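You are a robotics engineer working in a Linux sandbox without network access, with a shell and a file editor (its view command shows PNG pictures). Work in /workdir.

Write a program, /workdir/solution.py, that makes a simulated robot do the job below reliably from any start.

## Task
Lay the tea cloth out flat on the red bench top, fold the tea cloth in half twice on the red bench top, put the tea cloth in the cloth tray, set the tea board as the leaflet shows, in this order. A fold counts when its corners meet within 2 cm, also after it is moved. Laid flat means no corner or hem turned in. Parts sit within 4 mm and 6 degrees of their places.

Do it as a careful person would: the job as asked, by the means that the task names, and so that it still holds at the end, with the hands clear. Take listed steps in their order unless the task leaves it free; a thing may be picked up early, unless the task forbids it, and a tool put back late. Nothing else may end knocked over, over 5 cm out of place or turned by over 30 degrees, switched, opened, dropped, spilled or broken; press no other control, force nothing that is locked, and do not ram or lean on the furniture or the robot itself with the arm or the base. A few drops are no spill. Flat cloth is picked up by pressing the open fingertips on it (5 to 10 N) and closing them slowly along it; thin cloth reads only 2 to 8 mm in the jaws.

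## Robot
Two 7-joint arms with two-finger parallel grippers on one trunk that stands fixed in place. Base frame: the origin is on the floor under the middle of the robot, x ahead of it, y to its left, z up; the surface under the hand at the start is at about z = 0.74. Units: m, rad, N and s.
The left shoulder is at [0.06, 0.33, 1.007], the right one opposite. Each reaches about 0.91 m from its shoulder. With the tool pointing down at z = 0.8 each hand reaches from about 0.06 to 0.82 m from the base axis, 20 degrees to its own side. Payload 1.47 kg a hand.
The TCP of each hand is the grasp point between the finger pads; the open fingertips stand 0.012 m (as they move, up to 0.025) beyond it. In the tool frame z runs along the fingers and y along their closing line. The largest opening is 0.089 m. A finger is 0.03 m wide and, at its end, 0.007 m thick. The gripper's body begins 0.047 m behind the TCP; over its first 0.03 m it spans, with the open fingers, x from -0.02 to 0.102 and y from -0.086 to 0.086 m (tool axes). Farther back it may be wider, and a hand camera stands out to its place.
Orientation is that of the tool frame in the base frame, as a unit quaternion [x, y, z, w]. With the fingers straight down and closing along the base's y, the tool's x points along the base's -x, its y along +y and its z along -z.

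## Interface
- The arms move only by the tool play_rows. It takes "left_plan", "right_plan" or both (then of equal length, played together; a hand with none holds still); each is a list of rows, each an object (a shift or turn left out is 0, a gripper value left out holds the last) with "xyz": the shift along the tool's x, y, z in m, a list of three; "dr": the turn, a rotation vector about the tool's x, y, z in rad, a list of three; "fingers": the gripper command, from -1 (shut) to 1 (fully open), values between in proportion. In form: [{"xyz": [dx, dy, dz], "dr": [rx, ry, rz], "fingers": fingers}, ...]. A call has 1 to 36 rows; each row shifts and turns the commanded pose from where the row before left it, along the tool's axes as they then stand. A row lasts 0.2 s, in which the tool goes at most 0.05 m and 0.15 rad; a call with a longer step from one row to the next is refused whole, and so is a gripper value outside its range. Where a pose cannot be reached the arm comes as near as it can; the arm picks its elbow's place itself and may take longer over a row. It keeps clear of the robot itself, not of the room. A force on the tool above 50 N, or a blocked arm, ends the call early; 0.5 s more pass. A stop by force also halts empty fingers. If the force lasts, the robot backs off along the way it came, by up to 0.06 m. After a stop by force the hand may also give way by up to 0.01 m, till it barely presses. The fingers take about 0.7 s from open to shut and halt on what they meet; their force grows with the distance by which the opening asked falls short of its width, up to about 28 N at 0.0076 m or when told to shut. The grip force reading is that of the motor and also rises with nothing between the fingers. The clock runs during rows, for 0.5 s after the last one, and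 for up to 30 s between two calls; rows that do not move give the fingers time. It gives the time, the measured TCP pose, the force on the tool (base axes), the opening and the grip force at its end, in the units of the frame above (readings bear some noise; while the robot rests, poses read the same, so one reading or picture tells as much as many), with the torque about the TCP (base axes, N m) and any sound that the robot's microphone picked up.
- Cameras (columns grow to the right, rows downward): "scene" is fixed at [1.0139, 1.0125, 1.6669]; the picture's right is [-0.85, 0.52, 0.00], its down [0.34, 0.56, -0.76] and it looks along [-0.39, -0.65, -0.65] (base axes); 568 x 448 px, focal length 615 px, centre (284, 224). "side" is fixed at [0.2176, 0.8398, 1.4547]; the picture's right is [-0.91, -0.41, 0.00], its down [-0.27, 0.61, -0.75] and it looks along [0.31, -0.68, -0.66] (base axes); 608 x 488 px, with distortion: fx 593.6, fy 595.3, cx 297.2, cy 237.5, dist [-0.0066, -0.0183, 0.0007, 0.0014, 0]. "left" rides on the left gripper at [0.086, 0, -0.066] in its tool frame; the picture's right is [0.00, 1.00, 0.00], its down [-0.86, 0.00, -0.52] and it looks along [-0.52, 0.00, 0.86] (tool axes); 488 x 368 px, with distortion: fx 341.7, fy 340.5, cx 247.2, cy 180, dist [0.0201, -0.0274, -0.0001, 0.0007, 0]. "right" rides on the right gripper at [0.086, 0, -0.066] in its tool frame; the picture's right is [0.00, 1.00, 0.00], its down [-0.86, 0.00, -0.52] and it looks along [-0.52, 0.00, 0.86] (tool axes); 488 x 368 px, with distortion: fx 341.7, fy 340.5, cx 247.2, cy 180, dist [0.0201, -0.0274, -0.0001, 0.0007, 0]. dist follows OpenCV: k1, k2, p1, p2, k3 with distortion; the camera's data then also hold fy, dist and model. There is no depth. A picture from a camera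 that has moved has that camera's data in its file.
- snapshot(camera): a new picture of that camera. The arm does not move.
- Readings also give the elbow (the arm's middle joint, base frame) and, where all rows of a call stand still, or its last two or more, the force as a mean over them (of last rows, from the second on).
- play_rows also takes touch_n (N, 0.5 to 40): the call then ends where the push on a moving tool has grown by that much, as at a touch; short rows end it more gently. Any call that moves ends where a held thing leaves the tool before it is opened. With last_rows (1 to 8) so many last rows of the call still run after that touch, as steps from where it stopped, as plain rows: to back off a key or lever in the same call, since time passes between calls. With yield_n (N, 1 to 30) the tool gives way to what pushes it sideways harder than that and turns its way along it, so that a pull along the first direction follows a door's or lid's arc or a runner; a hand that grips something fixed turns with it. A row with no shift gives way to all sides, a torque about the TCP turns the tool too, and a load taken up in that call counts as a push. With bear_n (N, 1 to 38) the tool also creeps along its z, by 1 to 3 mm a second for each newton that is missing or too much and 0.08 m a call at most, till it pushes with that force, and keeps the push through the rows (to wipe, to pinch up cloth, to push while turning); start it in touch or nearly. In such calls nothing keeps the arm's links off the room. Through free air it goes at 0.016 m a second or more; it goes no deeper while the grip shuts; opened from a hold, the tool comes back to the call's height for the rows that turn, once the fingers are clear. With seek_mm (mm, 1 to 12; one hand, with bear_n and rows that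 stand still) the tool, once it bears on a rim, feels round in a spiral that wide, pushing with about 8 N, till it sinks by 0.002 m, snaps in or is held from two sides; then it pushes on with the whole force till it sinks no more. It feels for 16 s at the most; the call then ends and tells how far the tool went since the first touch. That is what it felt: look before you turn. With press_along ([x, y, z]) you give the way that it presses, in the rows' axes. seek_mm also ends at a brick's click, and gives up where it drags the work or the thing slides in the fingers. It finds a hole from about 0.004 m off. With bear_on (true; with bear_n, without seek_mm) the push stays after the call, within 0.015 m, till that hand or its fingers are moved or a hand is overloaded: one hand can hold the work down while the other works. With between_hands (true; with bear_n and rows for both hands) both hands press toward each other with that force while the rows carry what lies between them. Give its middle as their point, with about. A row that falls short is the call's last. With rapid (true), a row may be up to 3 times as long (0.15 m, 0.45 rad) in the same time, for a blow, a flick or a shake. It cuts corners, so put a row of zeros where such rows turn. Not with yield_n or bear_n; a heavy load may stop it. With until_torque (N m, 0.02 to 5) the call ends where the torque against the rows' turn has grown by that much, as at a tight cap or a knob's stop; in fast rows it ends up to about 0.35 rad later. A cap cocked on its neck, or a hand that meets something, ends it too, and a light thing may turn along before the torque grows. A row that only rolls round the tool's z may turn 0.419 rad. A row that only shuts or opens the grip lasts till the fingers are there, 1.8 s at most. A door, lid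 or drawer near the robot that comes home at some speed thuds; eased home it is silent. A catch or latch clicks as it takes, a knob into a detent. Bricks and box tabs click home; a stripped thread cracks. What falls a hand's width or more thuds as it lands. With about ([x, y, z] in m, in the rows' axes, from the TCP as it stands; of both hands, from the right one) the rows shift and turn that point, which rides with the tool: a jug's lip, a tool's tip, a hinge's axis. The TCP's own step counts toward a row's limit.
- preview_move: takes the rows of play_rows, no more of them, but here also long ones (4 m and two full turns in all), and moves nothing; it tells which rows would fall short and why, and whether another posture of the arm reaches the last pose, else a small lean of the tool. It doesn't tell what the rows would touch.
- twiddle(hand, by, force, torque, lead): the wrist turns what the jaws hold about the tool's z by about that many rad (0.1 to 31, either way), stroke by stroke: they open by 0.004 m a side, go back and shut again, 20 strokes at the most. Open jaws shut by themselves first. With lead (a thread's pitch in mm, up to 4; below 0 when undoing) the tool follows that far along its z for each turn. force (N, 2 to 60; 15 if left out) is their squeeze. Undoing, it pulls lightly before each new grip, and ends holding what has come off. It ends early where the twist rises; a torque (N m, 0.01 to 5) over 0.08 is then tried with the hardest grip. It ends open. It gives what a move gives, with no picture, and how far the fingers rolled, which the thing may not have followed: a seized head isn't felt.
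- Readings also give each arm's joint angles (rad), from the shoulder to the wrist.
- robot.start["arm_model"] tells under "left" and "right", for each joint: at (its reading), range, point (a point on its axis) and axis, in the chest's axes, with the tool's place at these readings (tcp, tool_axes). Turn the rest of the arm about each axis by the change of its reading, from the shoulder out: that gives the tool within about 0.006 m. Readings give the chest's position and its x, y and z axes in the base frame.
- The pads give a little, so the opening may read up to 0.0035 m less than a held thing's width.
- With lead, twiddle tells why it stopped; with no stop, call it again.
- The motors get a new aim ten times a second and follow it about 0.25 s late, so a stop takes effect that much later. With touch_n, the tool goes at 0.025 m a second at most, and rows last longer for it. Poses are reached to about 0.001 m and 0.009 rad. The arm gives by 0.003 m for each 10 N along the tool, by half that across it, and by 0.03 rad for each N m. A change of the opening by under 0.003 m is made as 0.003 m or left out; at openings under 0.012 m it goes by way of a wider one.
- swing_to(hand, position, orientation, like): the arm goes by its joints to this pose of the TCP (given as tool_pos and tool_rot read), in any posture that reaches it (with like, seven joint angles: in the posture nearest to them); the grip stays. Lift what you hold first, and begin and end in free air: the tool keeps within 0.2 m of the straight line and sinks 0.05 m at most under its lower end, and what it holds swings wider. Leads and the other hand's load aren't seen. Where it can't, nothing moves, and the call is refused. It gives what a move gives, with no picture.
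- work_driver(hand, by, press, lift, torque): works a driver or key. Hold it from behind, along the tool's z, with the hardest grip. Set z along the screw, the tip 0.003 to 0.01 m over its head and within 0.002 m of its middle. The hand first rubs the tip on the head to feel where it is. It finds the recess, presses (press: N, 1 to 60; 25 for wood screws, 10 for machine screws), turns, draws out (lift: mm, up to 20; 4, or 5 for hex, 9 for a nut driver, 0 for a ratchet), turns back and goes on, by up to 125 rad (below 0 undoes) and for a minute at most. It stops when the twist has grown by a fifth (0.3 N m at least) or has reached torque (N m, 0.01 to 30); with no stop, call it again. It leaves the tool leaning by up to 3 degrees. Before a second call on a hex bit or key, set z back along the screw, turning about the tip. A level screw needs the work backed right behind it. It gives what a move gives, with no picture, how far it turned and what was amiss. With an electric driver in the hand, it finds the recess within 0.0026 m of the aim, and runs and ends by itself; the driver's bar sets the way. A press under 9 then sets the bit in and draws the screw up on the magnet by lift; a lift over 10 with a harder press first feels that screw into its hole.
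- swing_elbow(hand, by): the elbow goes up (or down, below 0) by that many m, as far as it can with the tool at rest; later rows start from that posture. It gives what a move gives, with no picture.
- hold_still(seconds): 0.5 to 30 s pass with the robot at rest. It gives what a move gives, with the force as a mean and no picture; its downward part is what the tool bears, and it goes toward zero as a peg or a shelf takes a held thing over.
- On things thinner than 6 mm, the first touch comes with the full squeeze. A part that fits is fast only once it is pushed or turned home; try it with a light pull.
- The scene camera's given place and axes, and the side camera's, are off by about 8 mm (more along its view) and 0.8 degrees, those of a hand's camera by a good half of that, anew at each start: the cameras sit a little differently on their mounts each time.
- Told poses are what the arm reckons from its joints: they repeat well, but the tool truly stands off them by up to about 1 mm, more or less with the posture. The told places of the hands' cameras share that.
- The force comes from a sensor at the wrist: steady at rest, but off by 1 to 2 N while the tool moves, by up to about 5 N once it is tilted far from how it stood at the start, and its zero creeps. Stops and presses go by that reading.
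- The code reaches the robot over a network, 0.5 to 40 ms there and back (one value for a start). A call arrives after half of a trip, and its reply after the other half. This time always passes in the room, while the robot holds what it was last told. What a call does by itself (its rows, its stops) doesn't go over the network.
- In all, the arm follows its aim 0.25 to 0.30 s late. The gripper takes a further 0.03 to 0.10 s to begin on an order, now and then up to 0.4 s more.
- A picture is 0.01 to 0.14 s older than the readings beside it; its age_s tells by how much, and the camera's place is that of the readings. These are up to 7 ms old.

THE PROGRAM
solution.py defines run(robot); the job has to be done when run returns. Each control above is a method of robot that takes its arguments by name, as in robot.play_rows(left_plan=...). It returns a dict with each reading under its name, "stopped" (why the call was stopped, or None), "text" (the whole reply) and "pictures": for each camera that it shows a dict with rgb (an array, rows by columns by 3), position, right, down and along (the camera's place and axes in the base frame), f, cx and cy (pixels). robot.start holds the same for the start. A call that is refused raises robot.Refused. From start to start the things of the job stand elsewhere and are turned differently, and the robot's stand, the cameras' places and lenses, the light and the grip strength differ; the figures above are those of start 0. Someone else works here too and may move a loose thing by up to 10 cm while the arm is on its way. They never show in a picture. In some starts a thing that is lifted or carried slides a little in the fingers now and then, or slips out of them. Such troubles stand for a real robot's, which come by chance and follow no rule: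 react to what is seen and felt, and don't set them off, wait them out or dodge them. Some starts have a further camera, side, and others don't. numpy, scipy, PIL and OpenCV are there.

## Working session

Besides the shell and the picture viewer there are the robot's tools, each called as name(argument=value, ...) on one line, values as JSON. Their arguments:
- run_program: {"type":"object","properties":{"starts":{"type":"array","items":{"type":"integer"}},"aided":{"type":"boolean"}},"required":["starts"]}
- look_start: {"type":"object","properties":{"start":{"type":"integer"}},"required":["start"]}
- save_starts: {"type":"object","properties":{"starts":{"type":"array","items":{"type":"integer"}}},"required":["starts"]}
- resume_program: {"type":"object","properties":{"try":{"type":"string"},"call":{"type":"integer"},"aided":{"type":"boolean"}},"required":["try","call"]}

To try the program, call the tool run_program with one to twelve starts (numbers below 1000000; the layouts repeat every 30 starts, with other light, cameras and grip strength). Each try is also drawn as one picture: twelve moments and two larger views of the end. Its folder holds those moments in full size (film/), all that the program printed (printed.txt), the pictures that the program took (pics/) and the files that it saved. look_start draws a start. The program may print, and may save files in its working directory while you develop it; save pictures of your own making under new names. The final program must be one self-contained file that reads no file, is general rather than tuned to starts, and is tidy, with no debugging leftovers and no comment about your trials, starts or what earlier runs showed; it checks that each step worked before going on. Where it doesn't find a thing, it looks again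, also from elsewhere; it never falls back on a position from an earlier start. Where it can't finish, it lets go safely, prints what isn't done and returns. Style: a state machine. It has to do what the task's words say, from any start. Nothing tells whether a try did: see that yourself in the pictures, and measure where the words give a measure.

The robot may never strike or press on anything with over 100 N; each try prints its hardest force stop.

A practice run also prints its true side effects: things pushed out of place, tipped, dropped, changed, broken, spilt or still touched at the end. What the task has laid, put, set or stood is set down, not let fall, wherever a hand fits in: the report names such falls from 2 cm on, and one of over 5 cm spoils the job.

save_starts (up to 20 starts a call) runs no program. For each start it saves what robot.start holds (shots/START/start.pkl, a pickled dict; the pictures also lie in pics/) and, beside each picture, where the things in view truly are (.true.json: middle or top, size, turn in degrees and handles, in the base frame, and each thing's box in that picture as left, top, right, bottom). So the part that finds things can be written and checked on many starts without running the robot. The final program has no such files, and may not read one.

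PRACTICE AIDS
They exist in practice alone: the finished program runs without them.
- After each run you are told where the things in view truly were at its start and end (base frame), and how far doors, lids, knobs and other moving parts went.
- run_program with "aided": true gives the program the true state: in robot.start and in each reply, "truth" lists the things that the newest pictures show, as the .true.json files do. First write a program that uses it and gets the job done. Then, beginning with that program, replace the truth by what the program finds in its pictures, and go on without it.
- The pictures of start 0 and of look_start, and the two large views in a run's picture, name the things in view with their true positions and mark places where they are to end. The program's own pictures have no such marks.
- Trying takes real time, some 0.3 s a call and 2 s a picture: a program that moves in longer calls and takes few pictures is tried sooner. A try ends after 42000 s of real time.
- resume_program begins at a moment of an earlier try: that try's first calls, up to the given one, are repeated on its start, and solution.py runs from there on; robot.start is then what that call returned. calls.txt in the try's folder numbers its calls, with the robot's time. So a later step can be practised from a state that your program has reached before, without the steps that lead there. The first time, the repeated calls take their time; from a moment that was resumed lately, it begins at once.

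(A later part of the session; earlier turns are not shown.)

```bash
cd /workdir; sed -n 420,600p dev/m_cloth.py; cat dev/m_job.py; cat dev/x_dbg.py
```

```text
        x = max(zone[0] - trail * (CLOTH_SIDE / 2 - HEM_INSET), 0.28)
        end = min((np.array([x, zone[1] + aside + shift]) for shift in (0, 0.02, -0.02, 0.04, -0.04, 0.06, -0.06)), key=crowding)
        room = self.bench.far - 0.03 - end[0] if trail > 0 else end[0] - 0.2
        track = lay_track(length, np.clip(room - length - 0.025, 0.01, 0.05))
        start, top = end + [trail * track[0][0], 0], track[0][1] + 0.02
        span = min(norm(apart) - 0.005, 0.29)
        lifted = middle + 0.6 * (zone - middle)
        follow([both(middle, 0.08, span, 0, 0.1), both(lifted, top, span, 0, 0.2)]
               + [both(lifted + done * (start - lifted), top, span, done, 0.2) for done in (0.25, 0.5, 0.75, 1)], 0.035)
        span = self.stretch(most) - 0.004
        follow([both(end + [trail * far, 0], high, span, 1, 0.2 * min(high / 0.1, 1)) for far, high in track[:-1]]
               + [both(end, 0.028, span, 1, 0), both(end, 0.006, span - 0.03, 1, 0)], 0.03)

    def lay_anew(self, ends, body):
        """Takes the cloth by both ends of a hem and lays it out again."""
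        options = []
        for left, right in (ends, ends[::-1]):
            line = unit(left - right)
            turn = wrap(PI / 2 - angle_of(line))
            side = np.sign(across(line) @ (body - left))
            grips = {}
            for hand, corner in (("left", left), ("right", right)):
                place = corner + side * HEM_INSET * across(line) - SIDE[hand] * 0.008 * line
                grips[hand] = (place, -SIDE[hand] * line, self.grip_yaw(hand, place, line, turn))
            strain = sum(max(reach(hand, grips[hand][0]) - 0.66, 0) for hand in HANDS)
            options.append((abs(turn) + 10 * strain, grips, -side))
        _, grips, trail = min(options, key=lambda option: option[0])
        self.pinch(grips, PLEAT)
        self.lay_pair(trail, 0.285, norm(self.arms.tip("left") - self.arms.tip("right")) + 0.03)
        self.unpinch(HANDS)
        self.retire(HANDS)

    def pull_apart(self, first, second, by):
        """Presses on two places of the cloth and draws them apart."""
        arms = self.arms
        places = dict(zip(HANDS, (first, second) if first[1] > second[1] else (second, first)))
        line = unit(places["left"] - places["right"])
        yaws = {hand: self.grip_yaw(hand, places[hand], across(line)) for hand in HANDS}
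        arms.move({hand: [tips_at(hand, places[hand], z, yaws[hand]) for z in (0.1, 0.025)] for hand in HANDS}, width=0.016)
        for hand in HANDS:
            arms.shift([hand], [0, 0, -0.033], step=0.005, touch_n=2)
        count = int(by / 0.008) + 1
        arms.play({hand: [{}] + [{"xyz": (rotation(arms.pose(hand)).T @ np.r_[SIDE[hand] * line * by / 2 / count, 0]).tolist()}] * count
                   for hand in HANDS}, bear_n=4)
        arms.move({hand: [arms.pose(hand) + [0, 0, z, 0, 0, 0] for z in (0.02, 0.1)] for hand in HANDS}, step=0.03)

    def smooth(self, sight):
        """Draws out both diagonals, pressing on the flap of a corner that is turned in."""
        insets = np.where(sight.cuts > 0.0095, 1.5 * sight.cuts + 0.004, 0.035)
        for i in (0, 1):
            first, second = sight.tips[i], sight.tips[i + 2]
            line = unit(second - first)
            slack = 0.43 - norm(second - first) + 2 * np.maximum(sight.cuts[i::2] - 0.005, 0).sum()
            self.pull_apart(first + insets[i] * line, second - insets[i + 2] * line, np.clip(slack, 0.012, 0.09))
            self.retire(HANDS)


class Folder(Cloth):
    """Folds the flat cloth and puts it away."""

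    def fold_first(self, sight):
        """Lifts the middle line at both hems and lays the halves down together, keeping hold of it.
        Returns where the loose corners should lie."""
        arms = self.arms
        ends = {hand: sight.middles[np.argmax(SIDE[hand] * sight.middles[:, 1])] for hand in HANDS}
        line = unit(ends["left"] - ends["right"])
        ends = {hand: ends[hand] - SIDE[hand] * 0.012 * line for hand in HANDS}
        way, todo = across(line), HANDS
        for aside in (0, 0.003, -0.003):
            self.pinch({hand: (ends[hand] + way * (aside - 0.0235), way, angle_of(-SIDE[hand] * line)) for hand in todo}, 0.04, 0, 0.01)
            todo = [hand for hand in todo if arms.width(hand) > 0.005]
            if not todo:
                break
            self.unpinch(todo, 0.04, 0)
        else:
            raise Trouble("the middle line does not come up cleanly")
        half = np.array([0, norm(ends["left"] - ends["right"]) / 2])
        track = lay_track(0.137, 0.03)
        ways = {}
        for hand in HANDS:
            lay = [tips_at(hand, self.bench.fold + SIDE[hand] * half - [far, 0], max(high, 0.02), -SIDE[hand] * PI / 2,
                           [-0.8 * (1 - (high - 0.01) / track[0][1]), 0]) for far, high in track]
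            ways[hand] = [tips_at(hand, arms.tip(hand), 0.19, arms.pose(hand)[3]), lay[0] + [0, 0, 0.03, 0, 0, 0], *lay]
        arms.move({hand: way[:3] for hand, way in ways.items()}, step=0.03)
        arms.wait(0.5)
        arms.move({hand: way[3:] for hand, way in ways.items()}, step=0.02)
        return self.bench.fold + np.array([[-0.129, -CLOTH_SIDE / 2], [-0.129, CLOTH_SIDE / 2]])

    def loose_corners(self, expected):
        """The loose corners at the right and the left end of the once-folded cloth."""
        corners = self.look("left", expected.mean(0) + [0.04, 0], 0.42).corners
        found = np.array([min([corner.at for corner in corners] + [place + 1], key=lambda at: norm(at - place)) for place in expected])
        dbg(log, "loose", found, "off", (found - expected) * 1000)
        if norm(found - expected).max() > 0.04:
            raise Trouble("the first fold is not clean")
        return found

    def fold_second(self, corners):
        """The left hand raises the fold, so that the right can take the short side by its faces and turn it over."""
        arms, chord = self.arms, 0.074
        self.slip_off("left", 0.016, tips_at("left", arms.tip("left") + [0.02, 0, 0], 0.12, -PI / 2))
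        corners = self.loose_corners(corners)
        along = unit(corners[1] - corners[0])
        back = -across(along)

        def at(a, b):
            return corners[0] + a * along + b * back

        def ridge(a, b, high, lean=0.4):
            return tips_at("left", at(a, b), high, angle_of(-along), -0.5 * along - lean * back)

        def side(a, high):
            return pose_at("right", above(at(a, 0.084), high), angle_of(-back) + 0.55, 0.8 * along, tip_length(0.04))

        arms.move({"left": ridge(0.117, 0.135, 0.14)}, width=0.045)
        arms.move({"right": tips_at("right", at(0.024, 0.107), 0.06, angle_of(along), -0.5 * back), "left": ridge(0.117, 0.135, 0.1)}, step=0.02)
        arms.move({"left": ridge(0.085, 0.11, 0.025)}, step=0.015)
        arms.grip(["left"], 0)
        dbg(st, arms, "ridge", ["left"])
        if not self.holds("left"):
            raise Trouble("the fold was missed")
        self.slip_off("right", 0.016, tips_at("right", at(-0.05, 0.13), 0.13, angle_of(along) + 0.3, 0.3 * along - 0.2 * back), side(-0.05, 0.1))
        arms.move({"left": ridge(0.091, 0.0975, 0.05)}, step=0.015)
        for low in (0.025, 0.02, 0.03):
            arms.move({"right": side(-0.04, 0.04)}, width=0.04)
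            dbg(side_shot, arms, "right", "raised")
            arms.move({"right": [side(-0.02, low), side(0.017, low)]}, step=0.01)
            arms.grip(["right"], 0)
            dbg(st, arms, "side", ["right"])
            if arms.width("right") > 0.0019:
                break
            arms.grip(["right"], 0.04)
            arms.move({"right": side(-0.02, low)}, step=0.01, rapid=False)
        else:
            raise Trouble("the short side was not taken whole")
        arms.move({"right": tips_at("right", at(0.017, chord), 0.024, angle_of(-back), 0.7 * along), "left": ridge(0.077, 0.122, 0.018, 0.6)}, step=0.01)
        self.slip_off("left", 0.02, ridge(0.177, 0.14, 0.15, 0))
        corners = self.loose_corners(corners)
        along = unit(corners[1] - corners[0])
        back = -across(along)
        chord, length = (arms.tip("right")[:2] - corners[0]) @ back, norm(corners[1] - corners[0])
        dbg(log, "chord", chord, "depth", (arms.tip("right")[:2] - corners[0]) @ along, "length", length)
        arms.move({"left": arms.rest["left"]})
        way = [tips_at("right", at(a, chord), high, angle_of(-back), lean * along) for a, high, lean in (
            (0.046, 0.05, 0.3), (0.106, 0.05, -0.24), (length - 0.088, 0.04, -0.4), (length - 0.028, 0.024, -0.4), (length - 0.008, 0.018, -0.4))]
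        arms.move({"right": way}, step=0.02)
        self.slip_off("right", 0.02, tips_at("right", at(length + 0.012, chord), 0.1, angle_of(-back)))
        self.retire(["right"])
        return at(0.75 * length, chord)

    def stow(self, sight):
        """Gathers the folded cloth from its closed side and draws it into the tray, with its hems trailing."""
        arms, tray, width = self.arms, self.bench.tray, 0.068
        centre, far = sight.quad.mean(0), sight.middles[np.argmax(sight.middles[:, 0])]
        way = unit(sight.middles[np.argmin(sight.middles[:, 0])] - far)
        place = far + 0.008 * way - 0.01 * across(way)

        def effort(option):
            yaw, turn = option
            trail = turned(way, turn)
            distances, heights = self.bench.surroundings(tray.centre + 0.15 * trail)
            first = twist("left", centre, yaw)
            last = first + turn + easy_yaw("left", centre) - easy_yaw("left", tray.centre)
            return (0.3 * abs(turn) + 0.1 * heading(yaw)[1] + 10 * max(abs(first) - 2.4, abs(last) - 2.4, 0)
                    + 10 * abs(tips_at("left", tray.centre + 0.04 * unit(tray.centre - SHOULDER["left"][:2]), 0, yaw)[4:] @ trail)
                    + 50 * max(0.09 - distances[heights > 0.04].min(), 0) + 5 * max(reach("left", tray.centre + 0.15 * trail) - 0.72, 0)
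                    + 20 * max(0.08 - self.bench.inset(tray.centre + 0.15 * trail), 0))

        yaw, turn = min(((angle_of(way) + side * PI / 2, wrap(tray.yaw + k * PI / 2 - angle_of(way))) for side in (-1, 1) for k in range(4)), key=effort)
        self.pinch({"left": (place, way, yaw)}, width, 1, 0.02)
        goal, trail = tray.centre + turned(place + (width - 0.001) * way - centre, turn), turned(way, turn)
        lean = tips_at("left", goal - 0.04 * trail, 0, yaw + turn)[4:]
        dbg(log, "stow yaw %.2f turn %.2f" % (yaw, turn), "lean", lean, "trail", trail)
        track = ((0.15, 0.16), (0.14, 0.085), (0.085, 0.083), (0.06, 0.062), (0.03, 0.043), (-0.006, 0.033), (0, 0.015), (0, 0.012))
        arms.move({"left": [tips_at("left", arms.tip("left"), 0.16, yaw)]
                   + [tips_at("left", goal + far * trail, high, yaw + turn, lean) for far, high in track]}, step=0.025)
        dbg(scene_spread, arms, "over tray")
        self.unpinch(["left"], width, 1, 0.009)
class Job:
    """The state machine. Each state is a method that returns the name of the next one."""

    STEPS = ("lay the cloth flat", "fold the cloth twice", "put the cloth in the tray", "set the tea board")
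    STATES = {  # how often a state may be entered, and the state that follows if it goes wrong
        "wake": (3, "wake"), "clear": (24, "survey"), "survey": (14, "survey"), "shift_heap": (3, "survey"),
        "judge": (24, "survey"), "take_up": (6, "judge"), "hang": (24, "judge"), "open_kite": (10, "judge"),
        "lay_anew": (8, "judge"), "smooth": (10, "judge"), "fold": (5, "judge"), "stow": (5, "survey"),
        "set_board": (30, "survey")}

    def __init__(self, robot):
        self.arms = Arms(robot)
        self.bench = Bench(self.arms)
        self.parts = Parts(self.arms, self.bench)
        self.spreader = Spreader(self.arms, self.bench)
        self.folder = Folder(self.arms, self.bench)
        self.done, self.tries = 0, {}
        self.cloth_at = self.sight = self.holder = self.length = None
        self.since_lift = {}

    def work(self):
        state = "wake"
        state = dbg(restore, self, state)
        while state:
            dbg(enter, self, state)
            most, fallback = self.STATES[state]
            self.tries[state] = self.tries.get(state, 0) + 1
            if self.tries[state] > most:
                break
            try:
                state = getattr(self, state)()
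            except (Trouble, self.arms.robot.Refused) as trouble:
                print("%s: %s" % (state, trouble))
                dbg(log, "TROUBLE", trouble, self.arms.pose("left")[:3], self.arms.pose("right")[:3])
                self.let_go()
                state = fallback
        self.let_go()
        if self.done < len(self.STEPS):
            print("Not done: " + ", ".join(self.STEPS[self.done:]))

    def let_go(self):
        """Frees both hands and takes them to their places of rest."""
        for _ in range(3):
            try:
                if self.bench.zone is not None:
                    self.spreader.let_go()
                for hand in HANDS:
                    self.arms.straighten(hand)
                return
            except (Trouble, self.arms.robot.Refused) as trouble:
                dbg(log, "TROUBLE in let_go", trouble)
                print("letting go: %s" % trouble)

    def wake(self):
        for hand in HANDS:
            self.arms.swing(hand, HOME[hand])
        self.bench.survey()
        self.bench.calibrate()
        self.bench.choose_zone()
        dbg(log, "zone", self.bench.zone, "near", self.bench.near, "far", self.bench.far, "parts", len(self.bench.loose))
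        return "clear"

    def survey(self):
        self.bench.survey()
        return "set_board" if self.done >= 3 else "clear"

    def clear(self):
        """Moves one part out of the way of the cloth."""
        bench = self.bench

        def cost(places):
            return (norm(places - part.at) + 0.4 * (reach("left", places) > 0.68) + 9 * (bench.tray.distance(places) < 0.1)
                    + np.where(bench.out_of_way(places) > 0.012, 0, np.inf))

        blocking = sorted((part for part in bench.loose if bench.out_of_way(part.at) < 0), key=lambda part: -bench.out_of_way(part.at))
        for part in blocking:
            if self.parts.move_aside(part, cost):
                return "clear"
        for hand in HANDS:
            self.parts.retire(hand)
        self.cloth_at = MAP.points()[bench.heap()].mean(0)
        bench.clutter &= ~bench.heap()
        hidden = len(bench.loose) < len(SEATS) and "take_up" not in self.tries and "shift_heap" not in self.tries
        return "shift_heap" if blocking or hidden else "judge"

    def shift_heap(self):
        """Takes the cloth off parts that it hides or hems in."""
        bench, sight = self.bench, self.spreader.look("left", self.cloth_at, 0.45)
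        places = bench.zone + np.mgrid[-0.1:0.11:0.02, -0.2:0.21:0.02].reshape(2, -1).T
        others = np.array([part.at for part in bench.loose] + [sight.centre])
        room = np.min([norm(places[:, None] - others).min(1), bench.inset(places) + 0.04]
                      + [box.distance(places) + 0.04 for box in (bench.board, bench.tray, bench.leaflet)], axis=0)
        self.spreader.set_heap(self.spreader.take_up(sight, 0), places[np.argmax(room)])
        return "survey"

    def judge(self):
        """Looks how the cloth lies, and picks the means to get it flat."""
        sight = self.sight = self.spreader.look("left", self.cloth_at, 0.53)
        self.arms.move({"left": self.arms.rest["left"]})
        self.cloth_at, used = sight.centre, self.since_lift
        if self.done == 2 and sight.is_stack():
            return "stow"
        self.done = int(sight.is_flat())
        if self.done:
            return "fold"
        if sight.open_share() > 0.8 and sight.cuts.max() < 0.03 and used.get("smooth", 0) < 2:
            return "smooth"
        return "lay_anew" if sight.best_hem() and used.get("lay_anew", 0) < 3 else "take_up"

    def take_up(self):
        self.since_lift, self.length = {}, 0.0
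        self.holder = self.spreader.take_up(self.sight, 2.4 * self.tries["take_up"])
        self.cloth_at = self.bench.zone
        return "hang"

    def hang(self):
        """Passes the cloth from hand to hand by its lowest tip, till it hangs from a corner."""
        tip = self.spreader.hanging_tip(self.holder, 0.43 if self.length else 0.35)
        self.length = -tip[2]
        if self.length > 0.315:
            return "open_kite"
        self.holder = self.spreader.take_tip(self.holder, tip)
        return "hang"

    def open_kite(self):
        return "judge" if self.spreader.open_kite(self.holder, self.length) else "open_kite"

    def lay_anew(self):
        self.since_lift = {"lay_anew": self.since_lift.get("lay_anew", 0) + 1}
        self.spreader.lay_anew(self.sight.best_hem(), self.sight.centre)
        self.cloth_at = self.bench.zone
        return "judge"

    def smooth(self):
        self.since_lift["smooth"] = self.since_lift.get("smooth", 0) + 1
        self.spreader.smooth(self.sight)
        return "judge"

    def fold(self):
        self.since_lift = {}
        self.cloth_at = self.folder.fold_second(self.folder.fold_first(self.sight))
        if not self.folder.look("left", self.cloth_at, 0.35, 0.008).is_stack():
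            raise Trouble("the folds are not clean")
        self.done = 2
        return "stow"

    def stow(self):
        self.bench.find_tray()
        self.folder.stow(self.folder.look("left", self.cloth_at, 0.35, 0.008))
        sight = self.folder.look("left", self.bench.tray.centre, 0.35, 0.013, self.bench.tray)
        self.arms.move({"left": self.arms.rest["left"]})
        self.done = 3
        return "survey"

    def set_board(self):
        return None
NAME = {'tasting cup': 'cup', 'brewing pot': 'pot', 'tea strainer': 'strainer', 'pot lid': 'lid', 'leaf caddy': 'caddy'}
def dbg(f, *args): return f(*args)
def save_o(im):
    save_o.n += 1; cv2.imwrite('o%02d.png' % save_o.n, im)
save_o.n = 0
def cl(a):
    t = truth(a.shot, 'tea cloth')
    if t: log('   cloth', np.array(t[0]['own_corners']).tolist(), 'open', t[0]['lies_open'], 'top', t[0]['top_z'])
    return np.array(t[0]['own_corners']) if t else None
def st(a, tag, hs=HANDS):
    l = a.last
    log('  ', tag, *[f"| {h[0]} {a.tip(h)} w{l[h+'_width']}" for h in hs], (l['stopped'] or '')[:20])
def scene(a):
    a.shot = a.robot.snapshot(camera='scene'); return cl(a)
def true_part(a, kind, at):
    T = [t for t in a.shot.get('truth', []) if NAME.get(t['name']) == kind.name]
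    return min(T, key=lambda t: norm(np.array(t['centre'][:2]) - at)) if T else None
def part_error(a, part, tag, fresh=False):
    if fresh: save_o(a.view('left' if a.pose('left')[2] < 1 else 'right').rgb[..., ::-1])
    t = true_part(a, part.kind, part.at)
    if not fresh and (not t or norm(part.at - t['centre'][:2]) < 0.002): return
    log(' ', part.kind.name, part.at, tag, t and (np.round(1000 * (part.at - t['centre'][:2]), 1), t['tilt'], t['foot_top_z']), 't', a.last['time'])
def held_error(a, part, at):
    v = a.view('left'); t = true_part(a, part.kind, at); save_o(v.rgb[..., ::-1])
    pickle.dump((v.__dict__, part.kind.name, at, a.pose('left'), a.shot.get('truth')), open('held%02d.pkl' % save_o.n, 'wb'))
    log('   held', t and (np.round(1000 * (t['centre'][:2] - at), 1), t['tilt'], t['foot_top_z']), 'q', np.round(a.last['left_joint angles'], 1))
def show_sight(self, v, s, G):
    a = self.arms; t = truth(a.shot, 'tea cloth'); C = np.array(t[0]['own_corners']) if t else None
    pickle.dump((v.__dict__, G.low, t), open('sight%02d.pkl' % (save_o.n + 1), 'wb'))
    im = v.plan(G, BENCH_Z + 0.002)[0][::-1, ::-1, ::-1].copy()
    def px(p): return tuple(np.round(np.array(G.shape) - 1 - (p[:2] - G.low) / G.cell).astype(int)[::-1].tolist())
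    for k in s.corners:
        for e, l in k.hems: cv2.line(im, px(k.at), px(k.at + e * l), (0, 255, 0) if k.skew < 0.22 else (255, 128, 0), 1)
    if C is not None:
        for k, q in enumerate(C): cv2.circle(im, px(q), 4, (0, 255, 255), 1); cv2.putText(im, str(k), px(q + 0.005), 0, 0.5, (0, 255, 255), 1)
        t = truth(a.shot, 'tea cloth')[0]
        cv2.putText(im, 'open %.2f top %.3f A %.2f' % (t['lies_open'], t['top_z'], s.area / .295 ** 2), (5, 390), 0, 0.6, (0, 255, 255), 1)
    mm = lambda x: np.round(1000 * np.asarray(x)).astype(int)
    save_o(im); log('  o%d' % save_o.n, 'sides', mm(s.sides), 'area %.3f' % (s.area / .295 ** 2), 'cuts', mm(s.cuts), 'dent', mm(s.dent()), 'true', C is not None and (t['lies_open'], mm(norm(C - np.roll(C, 1, 0))), mm(norm(C[:2] - C[2:]))))
    if C is not None and norm(C - C[0]).max() < 0.08: spread(a, '     ')
def check_tip(self, views, tip):
    a = self.arms; t = truth(a.shot, 'tea cloth'); C = np.array(t[0]['own_corners']) if t else None
    check_tip.n += 1
    pickle.dump(([(v.__dict__, p) for v, p in views], tip, C, self.bench.zone), open('tip%d.pkl' % check_tip.n, 'wb'))
    if C is None or tip is None: return tip
    p = views[-1][1]; C = (C - hung_at(p, np.zeros(3))) @ Rot.from_euler('z', p[3]).as_matrix(); c = C[np.argmin(norm(C - tip))]; log('tip', tip, 'err', tip - c, 'depths', np.sort(-C[:, 2]))
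    return tip
check_tip.n = 0
def variant():
    f = '/workdir/dev/variant.txt'; n = int(open(f).read())
    if 'runs' in os.getcwd(): open(f, 'w').write(str(n + 1))
    log('variant', n); return n
def spread(a, tag=''):
    t = truth(a.shot, 'tea cloth')
    if not t: return log(tag, 'not seen')
    C = np.array(t[0]['own_corners']); D = C[:, None] - C[None]
    log(tag, 'max2d %.0f max3d %.0f' % (1000 * norm(D[..., :2]).max(), 1000 * norm(D).max()), np.round(1000 * (C - [*C.mean(0)[:2], .74])).astype(int).tolist(), 'top', t[0]['top_z'])
def side_shot(a, h, tag=''):
    v = a.view(h); spread(a, tag); save_o(cv2.resize(v.rgb[:300, 60:428, ::-1], (400, 326)))
def top_shot(a, h, p, tag='', d=0.3):
    a.move({h: view_pose(above(p, 0), d, PI, hand=h)}, width=OPEN); v = a.view(h); spread(a, tag)
    G = Grid(np.asarray(p) - 0.13, np.asarray(p) + 0.13, 0.0008); im = v.plan(G, BENCH_Z + 0.005)[0][::-1, ::-1, ::-1].copy()
    for t in truth(a.shot, 'tea cloth'):
        for k, q in enumerate(np.array(t['own_corners'])):
            q = v.ground(v.project(q), BENCH_Z + 0.005); px = tuple(np.round(np.array(G.shape) - 1 - (q[:2] - G.low) / G.cell).astype(int)[::-1].tolist())
            cv2.circle(im, px, 2, (0, 255, 255), -1); cv2.putText(im, str(k), (px[0] + 3, px[1] - 3), 0, 0.4, (0, 255, 255), 1)
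    save_o(im); return v
def scene_spread(a, tag):
    a.shot = a.robot.snapshot(camera='scene'); spread(a, tag)
class Counted:
    """Counts the calls, so that the log names resume points."""
    def __init__(self, robot): self.robot, self.start, self.Refused, self.n = robot, robot.start, robot.Refused, 0
    def __getattr__(self, name):
        def call(**k):
            self.n += 1
            return getattr(self.robot, name)(**k)
        return call
def flat_state(x):
    if isinstance(x, Part): return ('Part', x.kind.name, x.at, x.base)
    if isinstance(x, Box): return ('Box',) + tuple(x)
    if isinstance(x, list): return [flat_state(y) for y in x]
    return x
def full_state(x):
    if isinstance(x, list): return [full_state(y) for y in x]
    if isinstance(x, tuple) and x[0] == 'Part': return Part([k for k in KINDS if k.name == x[1]][0], *x[2:])
    if isinstance(x, tuple) and x[0] == 'Box': return Box(*x[1:])
    return x
def enter(job, state):
    import time
    a = job.arms; log('>', state, 'call', a.robot.n, 't', a.last['time'], 'wall', int(time.time() - enter.t0))
    keep = {k: v for k, v in job.__dict__.items() if isinstance(v, (str, int, float, np.ndarray, dict))}
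    pickle.dump((state, a.robot.n, a.mounts, a.rest, {k: flat_state(v) for k, v in job.bench.__dict__.items() if k != 'arms'}, keep), open('state%.1f.pkl' % a.last['time'], 'wb'))
    if state in STOP_AT: raise SystemExit
import time, glob
enter.t0 = time.time()
def restore(job, state):
    t = job.arms.last['time']
    if t < 1: return state
    F = sorted(glob.glob('/workdir/runs/*_start%d/state*.pkl' % START), key=lambda f: (round(abs(float(f.split('state')[-1][:-4]) - t), 1), f))
    state, job.arms.robot.n, job.arms.mounts, job.arms.rest, B, keep = pickle.load(open(F[0], 'rb')); log('restored', F[0], t)
    job.bench.__dict__.update({k: full_state(v) for k, v in B.items()}); job.__dict__.update(keep); job.tries = {}
    return RESUME.get(state, state)
def run(robot):
    try: Job(Counted(robot)).work()
    except SystemExit: pass
    except Exception:
        import traceback; log(traceback.format_exc()[-900:])
```

```bash
cd /workdir; cat dev/m_view.py dev/m_parts.py; cat dev/e29.py
```

```text
class View:
    """One picture of a hand's camera, with its geometry."""

    def __init__(self, picture, width, mount=np.zeros(6)):
        self.rgb = picture["rgb"]
        self.told = np.array(picture["position"], float), np.array([picture["right"], picture["down"], picture["along"]], float).T
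        self.seat(mount)
        self.K = np.array([[picture["f"], 0, picture["cx"]], [0, picture.get("fy", picture["f"]), picture["cy"]], [0, 0, 1.0]])
        self.dist = np.array(picture.get("dist", np.zeros(5)), float)
        self.clear = np.full(self.rgb.shape[:2], 255, np.uint8)
        end = tip_length(width) + 0.003
        for side in (-1, 1):
            box = [[x, side * (width / 2 + y), z] for x in (-0.018, 0.018)
                   for y, z in ((-0.003, end), (0.011, end), (-0.003, -0.05), (0.034, -0.05))]
            outline = self.pixels((np.array(box) - CAMERA_AT) @ CAMERA_AXES)
            cv2.fillConvexPoly(self.clear, cv2.convexHull(outline.astype(np.int32)), 0)

    def tints(self):
        """Green over red, blue over green, and brightness, as logarithms less those of the bench."""
        level = np.log(cv2.GaussianBlur(self.rgb.astype(np.float32), (0, 0), 0.8) + 6)
        layers = level[..., 1] - level[..., 0], level[..., 2] - level[..., 1], level.mean(-1)
        seen = self.clear > 0
        bench = seen & (layers[0] < np.percentile(layers[0][seen], 10) + 0.15)
        return np.dstack([layer - np.median(layer[bench]) for layer in layers])

    def seat(self, mount):
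        """Corrects the told place of the camera by a shift and a turn in its own axes."""
        eye, axes = self.told
        self.eye, self.axes = eye + axes @ mount[:3], axes @ Rot.from_rotvec(mount[3:]).as_matrix()
        return self

    def hide(self, centres, radii):
        """Marks what lies behind these balls as not shown."""
        seen = (centres - self.eye) @ self.axes
        for spot, pixel, radius in zip(seen, self.pixels(seen), radii):
            if spot[2] > 0.03 and norm(spot[:2]) < 1.1 * spot[2] + radius:
                size = self.K[0, 0] * radius * norm(spot) / spot[2] ** 2
                cv2.circle(self.clear, tuple(int(v) for v in pixel), int(size), 0, -1)

    def pixels(self, seen):
        depth = np.maximum(seen[..., 2], 1e-3)
        x, y = seen[..., 0] / depth, seen[..., 1] / depth
        r = np.minimum(x * x + y * y, 1.2)
        k1, k2, p1, p2, k3 = self.dist
        gain = 1 + r * (k1 + r * (k2 + r * k3))
        u = x * gain + 2 * p1 * x * y + p2 * (r + 2 * x * x)
        v = y * gain + p1 * (r + 2 * y * y) + 2 * p2 * x * y
        return np.stack([self.K[0, 0] * u + self.K[0, 2], self.K[1, 1] * v + self.K[1, 2]], -1)

    def project(self, points):
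        return self.pixels((np.asarray(points, float) - self.eye) @ self.axes)

    def ground(self, pixels, z):
        """Where the rays through the pixels meet the level z."""
        pixels = np.asarray(pixels, float)
        flat = cv2.undistortPoints(pixels.reshape(-1, 1, 2), self.K, self.dist).reshape(-1, 2)
        rays = np.c_[flat, np.ones(len(flat))] @ self.axes.T
        return (self.eye + rays * ((z - self.eye[2]) / rays[:, 2])[:, None]).reshape(pixels.shape[:-1] + (3,))

    def plan(self, grid, z, image=None):
        """The picture drawn onto a level grid, and which cells it shows."""
        pixels = self.project(np.dstack([grid.points(), np.full(grid.shape, z)])).astype(np.float32)
        return (cv2.remap(self.rgb if image is None else image, pixels, None, cv2.INTER_LINEAR),
                cv2.remap(self.clear, pixels, None, cv2.INTER_NEAREST) > 0)


class Grid:
    """Square cells over a part of the bench; rows run along x and columns along y."""

    def __init__(self, low, high, cell):
        self.low, self.cell = np.asarray(low, float), cell
        self.shape = tuple(np.ceil((np.asarray(high) - self.low) / cell).astype(int))

    def points(self):
        return self.low + self.cell * np.moveaxis(np.indices(self.shape), 0, -1)

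    def polygon(self, corners):
        index = np.rint(16 * (np.asarray(corners)[:, ::-1] - self.low[::-1]) / self.cell).astype(np.int32)
        return cv2.fillPoly(np.zeros(self.shape, np.uint8), [index], 1, shift=4) > 0

    def sample(self, image, points, outside=0.0):
        index = (np.asarray(points, float)[..., :2] - self.low) / self.cell
        values = ndimage.map_coordinates(image, index.reshape(-1, 2).T, output=np.float32, order=1, cval=outside)
        return values.reshape(index.shape[:-1])


def largest(mask):
    labels, count = ndimage.label(mask)
    return labels == 1 + np.argmax(np.bincount(labels.ravel())[1:]) if count else mask


def falls(profiles, offsets):
    """The offset at which each profile falls most steeply."""
    slope = -np.gradient(profiles, axis=1)
    weights = np.maximum(slope - 0.6 * slope.max(1, keepdims=True), 0) + 1e-9
    return (weights * offsets).sum(1) / weights.sum(1)


def lookup(image, pixels):
    index = np.moveaxis(np.rint(pixels).astype(int), -1, 0)
    return image[index[1].clip(0, image.shape[0] - 1), index[0].clip(0, image.shape[1] - 1)]
# The place of a part on the board: its recess, the level of its foot, and that of the rim it passes.
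Seat = namedtuple("Seat", "kind recess base rim")
SEATS = (Seat(POT, 0, 0.012, BOARD_TOP), Seat(STRAINER, 0, 0.0375, 0.074), Seat(LID, 0, 0.07, 0.0825),
         Seat(CADDY, 1, 0.012, BOARD_TOP), *(Seat(CUP, recess, 0.012, BOARD_TOP) for recess in (2, 3, 4, 5)))
LEANS = (0, 0.15, -0.15, 0.3, -0.3, 0.45, -0.45, 0.6)


def hand_shape(width):
    """Balls that cover the hand at an opening: x, y, z in the tool frame and radius."""
    finger = [(x, y, z, radius) for x in (-0.01, 0, 0.01)
              for y, z, radius in ((0.0035, tip_length(width) - 0.004, 0.005), (0.005, 0.003, 0.006), (0.009, -0.018, 0.009))]
    finger += [(0, 0.018, -0.042, 0.017), (0, 0.02, -0.065, 0.022)]
    return np.array([(x, side * (width / 2 + y), z, radius) for x, y, z, radius in finger for side in (-1, 1)]
                    + [(0, 0, -0.085, 0.038), (0.05, 0, -0.073, 0.025), (0.085, 0, -0.073, 0.026), (0, 0, -0.13, 0.06), (0, 0, -0.2, 0.06)])


def grip_pose(kind, at, base, yaw, lean):
    """The pose that holds an upright part. The hand leans about its closing line, away from the camera's side."""
    height = base + kind.grip + tip_length(kind.width) * np.cos(lean) + 0.013 * abs(np.sin(lean)) * (kind.height - kind.grip < 0.015)
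    pose = np.r_[above(at, height), yaw, -lean * heading(yaw)]
    pose[:2] -= np.clip(height - base - kind.height + 0.004, 0, None) * np.tan(lean) * -heading(yaw)
    return pose


def in_reach(hand, pose):
    return 0.18 < wrist_distance(hand, pose) < 0.636 and abs(twist(hand, pose, pose[3])) < 2.45


class Parts:
    """Moves the parts of the tea set."""

    def __init__(self, arms, bench):
        self.arms, self.bench = arms, bench

    def placed(self, poses, shape):
        return np.array([pose[:3] + shape[:, :3] @ rotation(pose).T for pose in poses])

    def gaps(self, poses, width, skip):
        """The room that the hand has at each pose."""
        shape = hand_shape(width)
        centres = self.placed(poses, shape)
        distances, heights = self.bench.surroundings(centres, skip)
        return (np.hypot(np.maximum(distances, 0), np.maximum(centres[..., 2:] - BENCH_Z - heights, 0)).min(-1) - shape[:, 3]).min(-1)

    def best_pose(self, hand, poses, width, skip):
        """The cost and the pose of the best of those poses that are in reach and have room."""
        def clear_of_other(pose):
            both = {hand: pose, OTHER[hand]: self.arms.rest[OTHER[hand]]}
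            return hand_gap(both["left"], both["right"]) > 0.04

        poses = [pose for pose in poses if in_reach(hand, pose) and clear_of_other(pose)]
        if not poses:
            return np.inf, None
        gaps = self.gaps(poses, width, skip)
        strain = np.array([abs(twist(hand, pose, pose[3])) for pose in poses])
        costs = np.where(gaps > 0.001, 100 * np.maximum(0.018 - gaps, 0) + 0.05 * strain + np.maximum(strain - 2, 0), np.inf)
        return costs.min(), poses[np.argmin(costs)]

    def holding(self, hand, part, at, base, lean, play):
        """The best pose to hold a part at a place, with the jaws wider than it by some play."""
        poses = [grip_pose(part.kind, at, base, easy_yaw(hand, at) + turn, lean) for turn in np.linspace(-2.4, 2.4, 25)]
        return self.best_pose(hand, poses, part.kind.width + play, [part])

    def plan(self, hand, part, at, base, play):
        """The cost, lean and both end poses of a carry."""
        best = (np.inf, 0, None, None)
        for lean in LEANS:
            if 2 * abs(lean) < best[0]:
                (first, start), (second, end) = (self.holding(hand, part, *place, lean, room)
                                                 for place, room in (((part.at, part.base), 0.02), ((at, base), play)))
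                best = min(best, (first + second + 2 * abs(lean), lean, start, end), key=lambda option: option[0])
        return best

    def route(self, hand, end, shape, margin, floor, skip=(), lean=None):
        """The lowest short way to a pose that clears all things. With a lean, it keeps a part upright."""
        start = self.arms.pose(hand)
        ends = np.array([start, end])
        ends[:, 3] = [twist(hand, pose, pose[3]) for pose in ends]
        middle, length = ends[:, :2].mean(0), norm(ends[1, :2] - ends[0, :2])
        side = across(unit(ends[1, :2] - ends[0, :2]))
        share = np.linspace(0, 1, 4 + int(length / 0.015))[:, None]
        best = (np.inf, None)
        for bow in sorted(np.arange(-0.3, 0.31, 0.03), key=abs):
            for skew in (1, 0.5, 2):
                poses = ends[0] + share * (ends[1] - ends[0])
                poses[:, :2] += bow * side * np.sin(PI * share ** skew)
                cost = norm(np.diff(poses[:, :2], axis=0)).sum()
                if cost >= best[0] or abs(bow) > length:
                    continue
                poses[:, 3] += [easy_yaw(hand, pose) for pose in poses]
                if lean is not None:
                    poses[:, 4:] = [-lean * heading(yaw) for yaw in poses[:, 3]]
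                    poses[:, 2] = floor
                centres = self.placed(poses, shape)
                distances, heights = self.bench.surroundings(centres, skip)
                room = shape[:, 3:] + margin * (heights < 0.125)
                over = (shape[:, 3:] + max(margin, 0.01)) * np.sqrt(np.maximum(1 - (distances.clip(0) / room) ** 2, 0))
                lifts = np.where(distances < room, BENCH_Z + heights + over - centres[..., 2:], 0)
                lifts = ndimage.maximum_filter1d(lifts.max((1, 2)).clip(0), 3)
                poses[:, 2] += lifts
                cost += 15 * lifts.max() + 15 * lifts.mean() + 5 * np.maximum(0.33 - reach(hand, poses), 0).mean()
                cost += 2 * np.mean(self.bench.inset(poses) < 0.03) * (lean is not None)
                if cost < best[0] and all(in_reach(hand, pose) for pose in poses[1:-1:2]):
                    best = (cost, poses)
        if best[1] is None:
            raise Trouble("the %s hand has no free way" % hand)
        return best[1]

    def retire(self, hand):
        arms = self.arms
        if norm(arms.pose(hand)[:3] - arms.rest[hand][:3]) > 0.03:
            arms.move({hand: [*self.route(hand, arms.rest[hand], hand_shape(OPEN), 0.02, 0)[2:-1:2], arms.rest[hand]]})
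        arms.straighten(hand)

    def travel(self, hand, pose, width):
        """Takes an empty hand to a pose, with the other one out of the way."""
        self.retire(OTHER[hand])
        self.arms.move({hand: [*self.route(hand, pose, hand_shape(OPEN), 0.02, 0)[2:-1:2], pose]}, width=width)

    def inspect(self, hand, at, base=0.0, yaw=None):
        """Looks at a place from near by. Returns the parts that show."""
        yaw = easy_yaw(hand, at) if yaw is None else yaw
        options = [(abs(turn) + 10 * (distance - 0.2), view_pose(above(at, base + 0.04), distance, yaw + turn, 0.35, hand))
                   for distance in (0.2, 0.26, 0.34) for turn in np.arange(-2.4, 2.5, 0.6)]
        for _, pose in sorted(options, key=lambda option: option[0]):
            if in_reach(hand, pose) and self.gaps([pose], OPEN, ())[0] > 0.03:
                self.travel(hand, pose, OPEN)
                return find_parts(self.arms.view(hand), base)
        raise Trouble("the %s hand cannot look at a part" % hand)

    def take(self, hand, part, at, base, play):
        """Takes a part for a carry. Returns the lean and the pose at the carry's end."""
        arms, kind = self.arms, part.kind
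        start = self.plan(hand, part, at, base, play)[2]
        for _ in range(3):
            seen = [other for other in self.inspect(hand, part.at, part.base, None if start is None else start[3])
                    if other.kind is kind and norm(other.at - part.at) < 0.03]
            if not seen:
                raise Trouble("the %s is not where it was" % kind.name)
            moved, part.at = norm(seen[0].at - part.at), seen[0].at
            if moved < 0.015:
                break
        _, lean, start, end = self.plan(hand, part, at, base, play)
        if start is None:
            raise Trouble("the %s cannot be taken" % kind.name)
        dbg(part_error, arms, part, "seen lean %.2f twists %.1f %.1f" % (lean, twist(hand, start, start[3]), twist(hand, end, end[3])))
        over = start + [0, 0, kind.height - kind.grip + 0.015, 0, 0, 0]
        self.travel(hand, over + [0, 0, 0.04, 0, 0, 0], kind.width + 0.02)
        if arms.move({hand: [over, start]}, step=0.005, touch_n=6):
            arms.shift([hand], [0, 0, 0.07], rapid=False)
            raise Trouble("the hand met something over the " + kind.name)
        arms.grip([hand], 0)
        if abs(arms.width(hand) - kind.width + 0.001) > 0.005:
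            dbg(log, "width", arms.width(hand))
            self.let_go(hand, kind.width + 0.02)
            raise Trouble("the grip on the %s is not right" % kind.name)
        return lean, end

    def let_go(self, hand, width):
        self.arms.grip([hand], width)
        self.arms.shift([hand], [0, 0, 0.05], step=0.025, rapid=False)

    def carry(self, hand, part, lean, end, rim, skip=()):
        """Carries a part low over the bench till it hangs over the rim of its place."""
        arms, kind = self.arms, part.kind
        start = arms.pose(hand)
        shape = hand_shape(kind.width)
        bottom = above(part.at, part.base + 0.004) - start[:3] + np.c_[(kind.radius - 0.004) * FAN[::4], np.zeros(8)]
        shape = np.vstack([shape, np.c_[bottom @ rotation(start), np.full(8, 0.004)]])
        floor = start[2] - part.base + 0.01
        margin = np.clip(self.gaps([start, end], kind.width, [part, *skip]).min() - 0.004, 0.002, 0.01)
        poses = self.route(hand, end, shape, margin, floor, [part, *skip], lean)
        hover = np.r_[end[:2], floor + rim - 0.002, end[3:]]
        poses[-1, 2] = max(poses[-1, 2], hover[2])
        dbg(log, "   carry", len(poses), "top %.3f" % (poses[:, 2].max() - floor), "w", arms.width(hand), "lean", lean, "gap %.3f" % margin, poses[np.argmax(poses[:, 2])][:4], end[:4])
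        try:
            arms.move({hand: [*poses, hover]}, step=0.02)
        except Trouble:
            dbg(part_error, arms, part, "SLIP", True)
            self.let_go(hand, kind.width + 0.02)
            raise

    def put_down(self, hand, part, pose):
        self.arms.move({hand: pose - [0, 0, 0.003, 0, 0, 0]}, step=0.003, touch_n=4)
        self.let_go(hand, part.kind.width + 0.02)

    def relay(self, hand, part, at):
        """Stands a part at another place of the bench."""
        lean, end = self.take(hand, part, at, 0.0, 0.02)
        self.carry(hand, part, lean, end, 0.0)
        self.put_down(hand, part, end)
        part.at, part.base = at, 0.0

    def seat(self, part, seat):
        """Sets a part into its place on the board, or else stands it back where it was."""
        arms, bench = self.arms, self.bench
        self.retire("left")
        self.travel("left", bench.board_pose(0.36), OPEN)
        bench.refit_board()
        at = bench.board.place(RECESSES[seat.recess, :2])
        lean, end = self.take("left", part, at, seat.base, 0.008)
        start = arms.pose("left")
        self.carry("left", part, lean, end, seat.rim)
        dbg(held_error, arms, part, at)
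        hover = np.r_[end[:2], arms.pose("left")[2] - 0.002, end[3:]]
        arms.move({"left": [hover, end - [0, 0, 0.003, 0, 0, 0]]}, step=0.003, touch_n=4)
        dbg(log, "   SEAT", part.kind.name, "dz %.4f" % (arms.pose("left")[2] - end[2]), (arms.pose("left")[:2] - end[:2]) * 1000)
        if arms.pose("left")[2] > end[2] + 0.003:
            down = rotation(end).T @ [0, 0, -1]
            arms.play({"left": [{}] * 3}, bear_n=8, seek_mm=4, press_along=down.tolist())
            dbg(log, "   SEEK dz %.4f" % (arms.pose("left")[2] - end[2]), (arms.pose("left")[:2] - end[:2]) * 1000, arms.last["text"][:200].replace("\n", " "))
        if arms.pose("left")[2] > end[2] + 0.003:
            arms.move({"left": hover}, step=0.01, rapid=False)
            self.carry("left", Part(part.kind, at, hover[2] - end[2] + seat.base), lean, start, 0.0, [part])
            self.put_down("left", part, start)
            raise Trouble("the %s does not go into its place" % part.kind.name)
        self.let_go("left", part.kind.width + 0.008)
        part.at, part.base = at, seat.base
        bench.loose.remove(part)
        bench.seated.append(part)

    def move_aside(self, part, cost):
        """Stands a part at the free place with the least cost, by the hand that does it best, if one can."""
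        bench = self.bench
        places = MAP.points()[::4, ::4].reshape(-1, 2)
        places = places[bench.inset(places) > 0.05]
        distances, heights = bench.surroundings(places, [part])
        room = (distances - np.where(heights > 0.066, 0.05, 0)).min(-1)
        costs = np.where(room > 0.05, cost(places) + 5 * np.maximum(0.07 - room, 0), np.inf)
        best = (np.inf, None, None)
        for hand in HANDS:
            if any(np.isfinite(self.holding(hand, part, part.at, part.base, lean, 0.02)[0]) for lean in LEANS):
                own = np.where(abs(reach(hand, places) - 0.485) < 0.215, costs, np.inf)
                for index in np.argsort(own)[:120:8]:
                    if own[index] < best[0]:
                        effort = self.plan(hand, part, places[index], 0.0, 0.02)[0] + 20 * max(0.3 - reach(hand, part.at), 0)
                        best = min(best, (own[index] + effort, hand, places[index]), key=lambda option: option[0])
                        if np.isfinite(effort):
                            break
        if best[1] is None:
            return False
        dbg(log, "relay", part.kind.name, best[1], part.at, best[2])
        self.relay(best[1], part, best[2])
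        return True

    def bring_near(self, part, seat):
        """Hands a part on along the bench till the left hand can take it to the board."""
        at = self.bench.board.place(RECESSES[seat.recess, :2])
        for _ in range(3):
            if 0.28 < reach("left", part.at) < 0.7 and np.isfinite(self.plan("left", part, at, seat.base, 0.008)[0]):
                return
            self.move_aside(part, lambda places: norm(places - part.at) + 10 * np.maximum(abs(reach("left", places) - 0.48) - 0.14, 0)
                            + 10 * np.maximum(self.arms.rest["right"][1] + 0.33 - places[:, 1], 0))
        raise Trouble("the %s is out of reach" % part.kind.name)
def go(robot):
    a = Arms(robot); b = Bench(a); P = Parts(a, b)
    for h in HANDS: a.swing(h, HOME[h])
    b.survey(); b.calibrate(); log('mount', a.mounts['left'] * 1000, len(b.loose), 't', a.last['time'])
    for seat in SEATS:
        for k in range(3):
            parts = sorted([p for p in b.loose if p.kind is seat.kind], key=lambda p: -p.at[1])
            if not parts: log('none', seat.kind.name); break
            try: P.bring_near(parts[-(k % 2)], seat); P.seat(parts[-(k % 2)], seat); break
            except Trouble as e:
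                log('TROUBLE', e, a.pose('left')[:3], a.pose('right')[:3], 'call?', a.last['time'])
                for h in HANDS: P.retire(h)
                b.survey(); log('  loose', [(p.kind.name, p.at) for p in b.loose if p.kind is seat.kind])
        else: break
    P.travel('left', b.board_pose(0.36), OPEN); v = a.view('left'); save_o(v.rgb[..., ::-1]); pickle.dump((v.__dict__, tuple(b.board)), open('end.pkl', 'wb'))
    for p in b.seated:
        t = true_part(a, p.kind, p.at); log('END', p.kind.name, t and (np.round(1000 * (t['centre'][:2] - p.at), 1), t['tilt'], t['foot_top_z']))
    log('t', a.last['time'])
```

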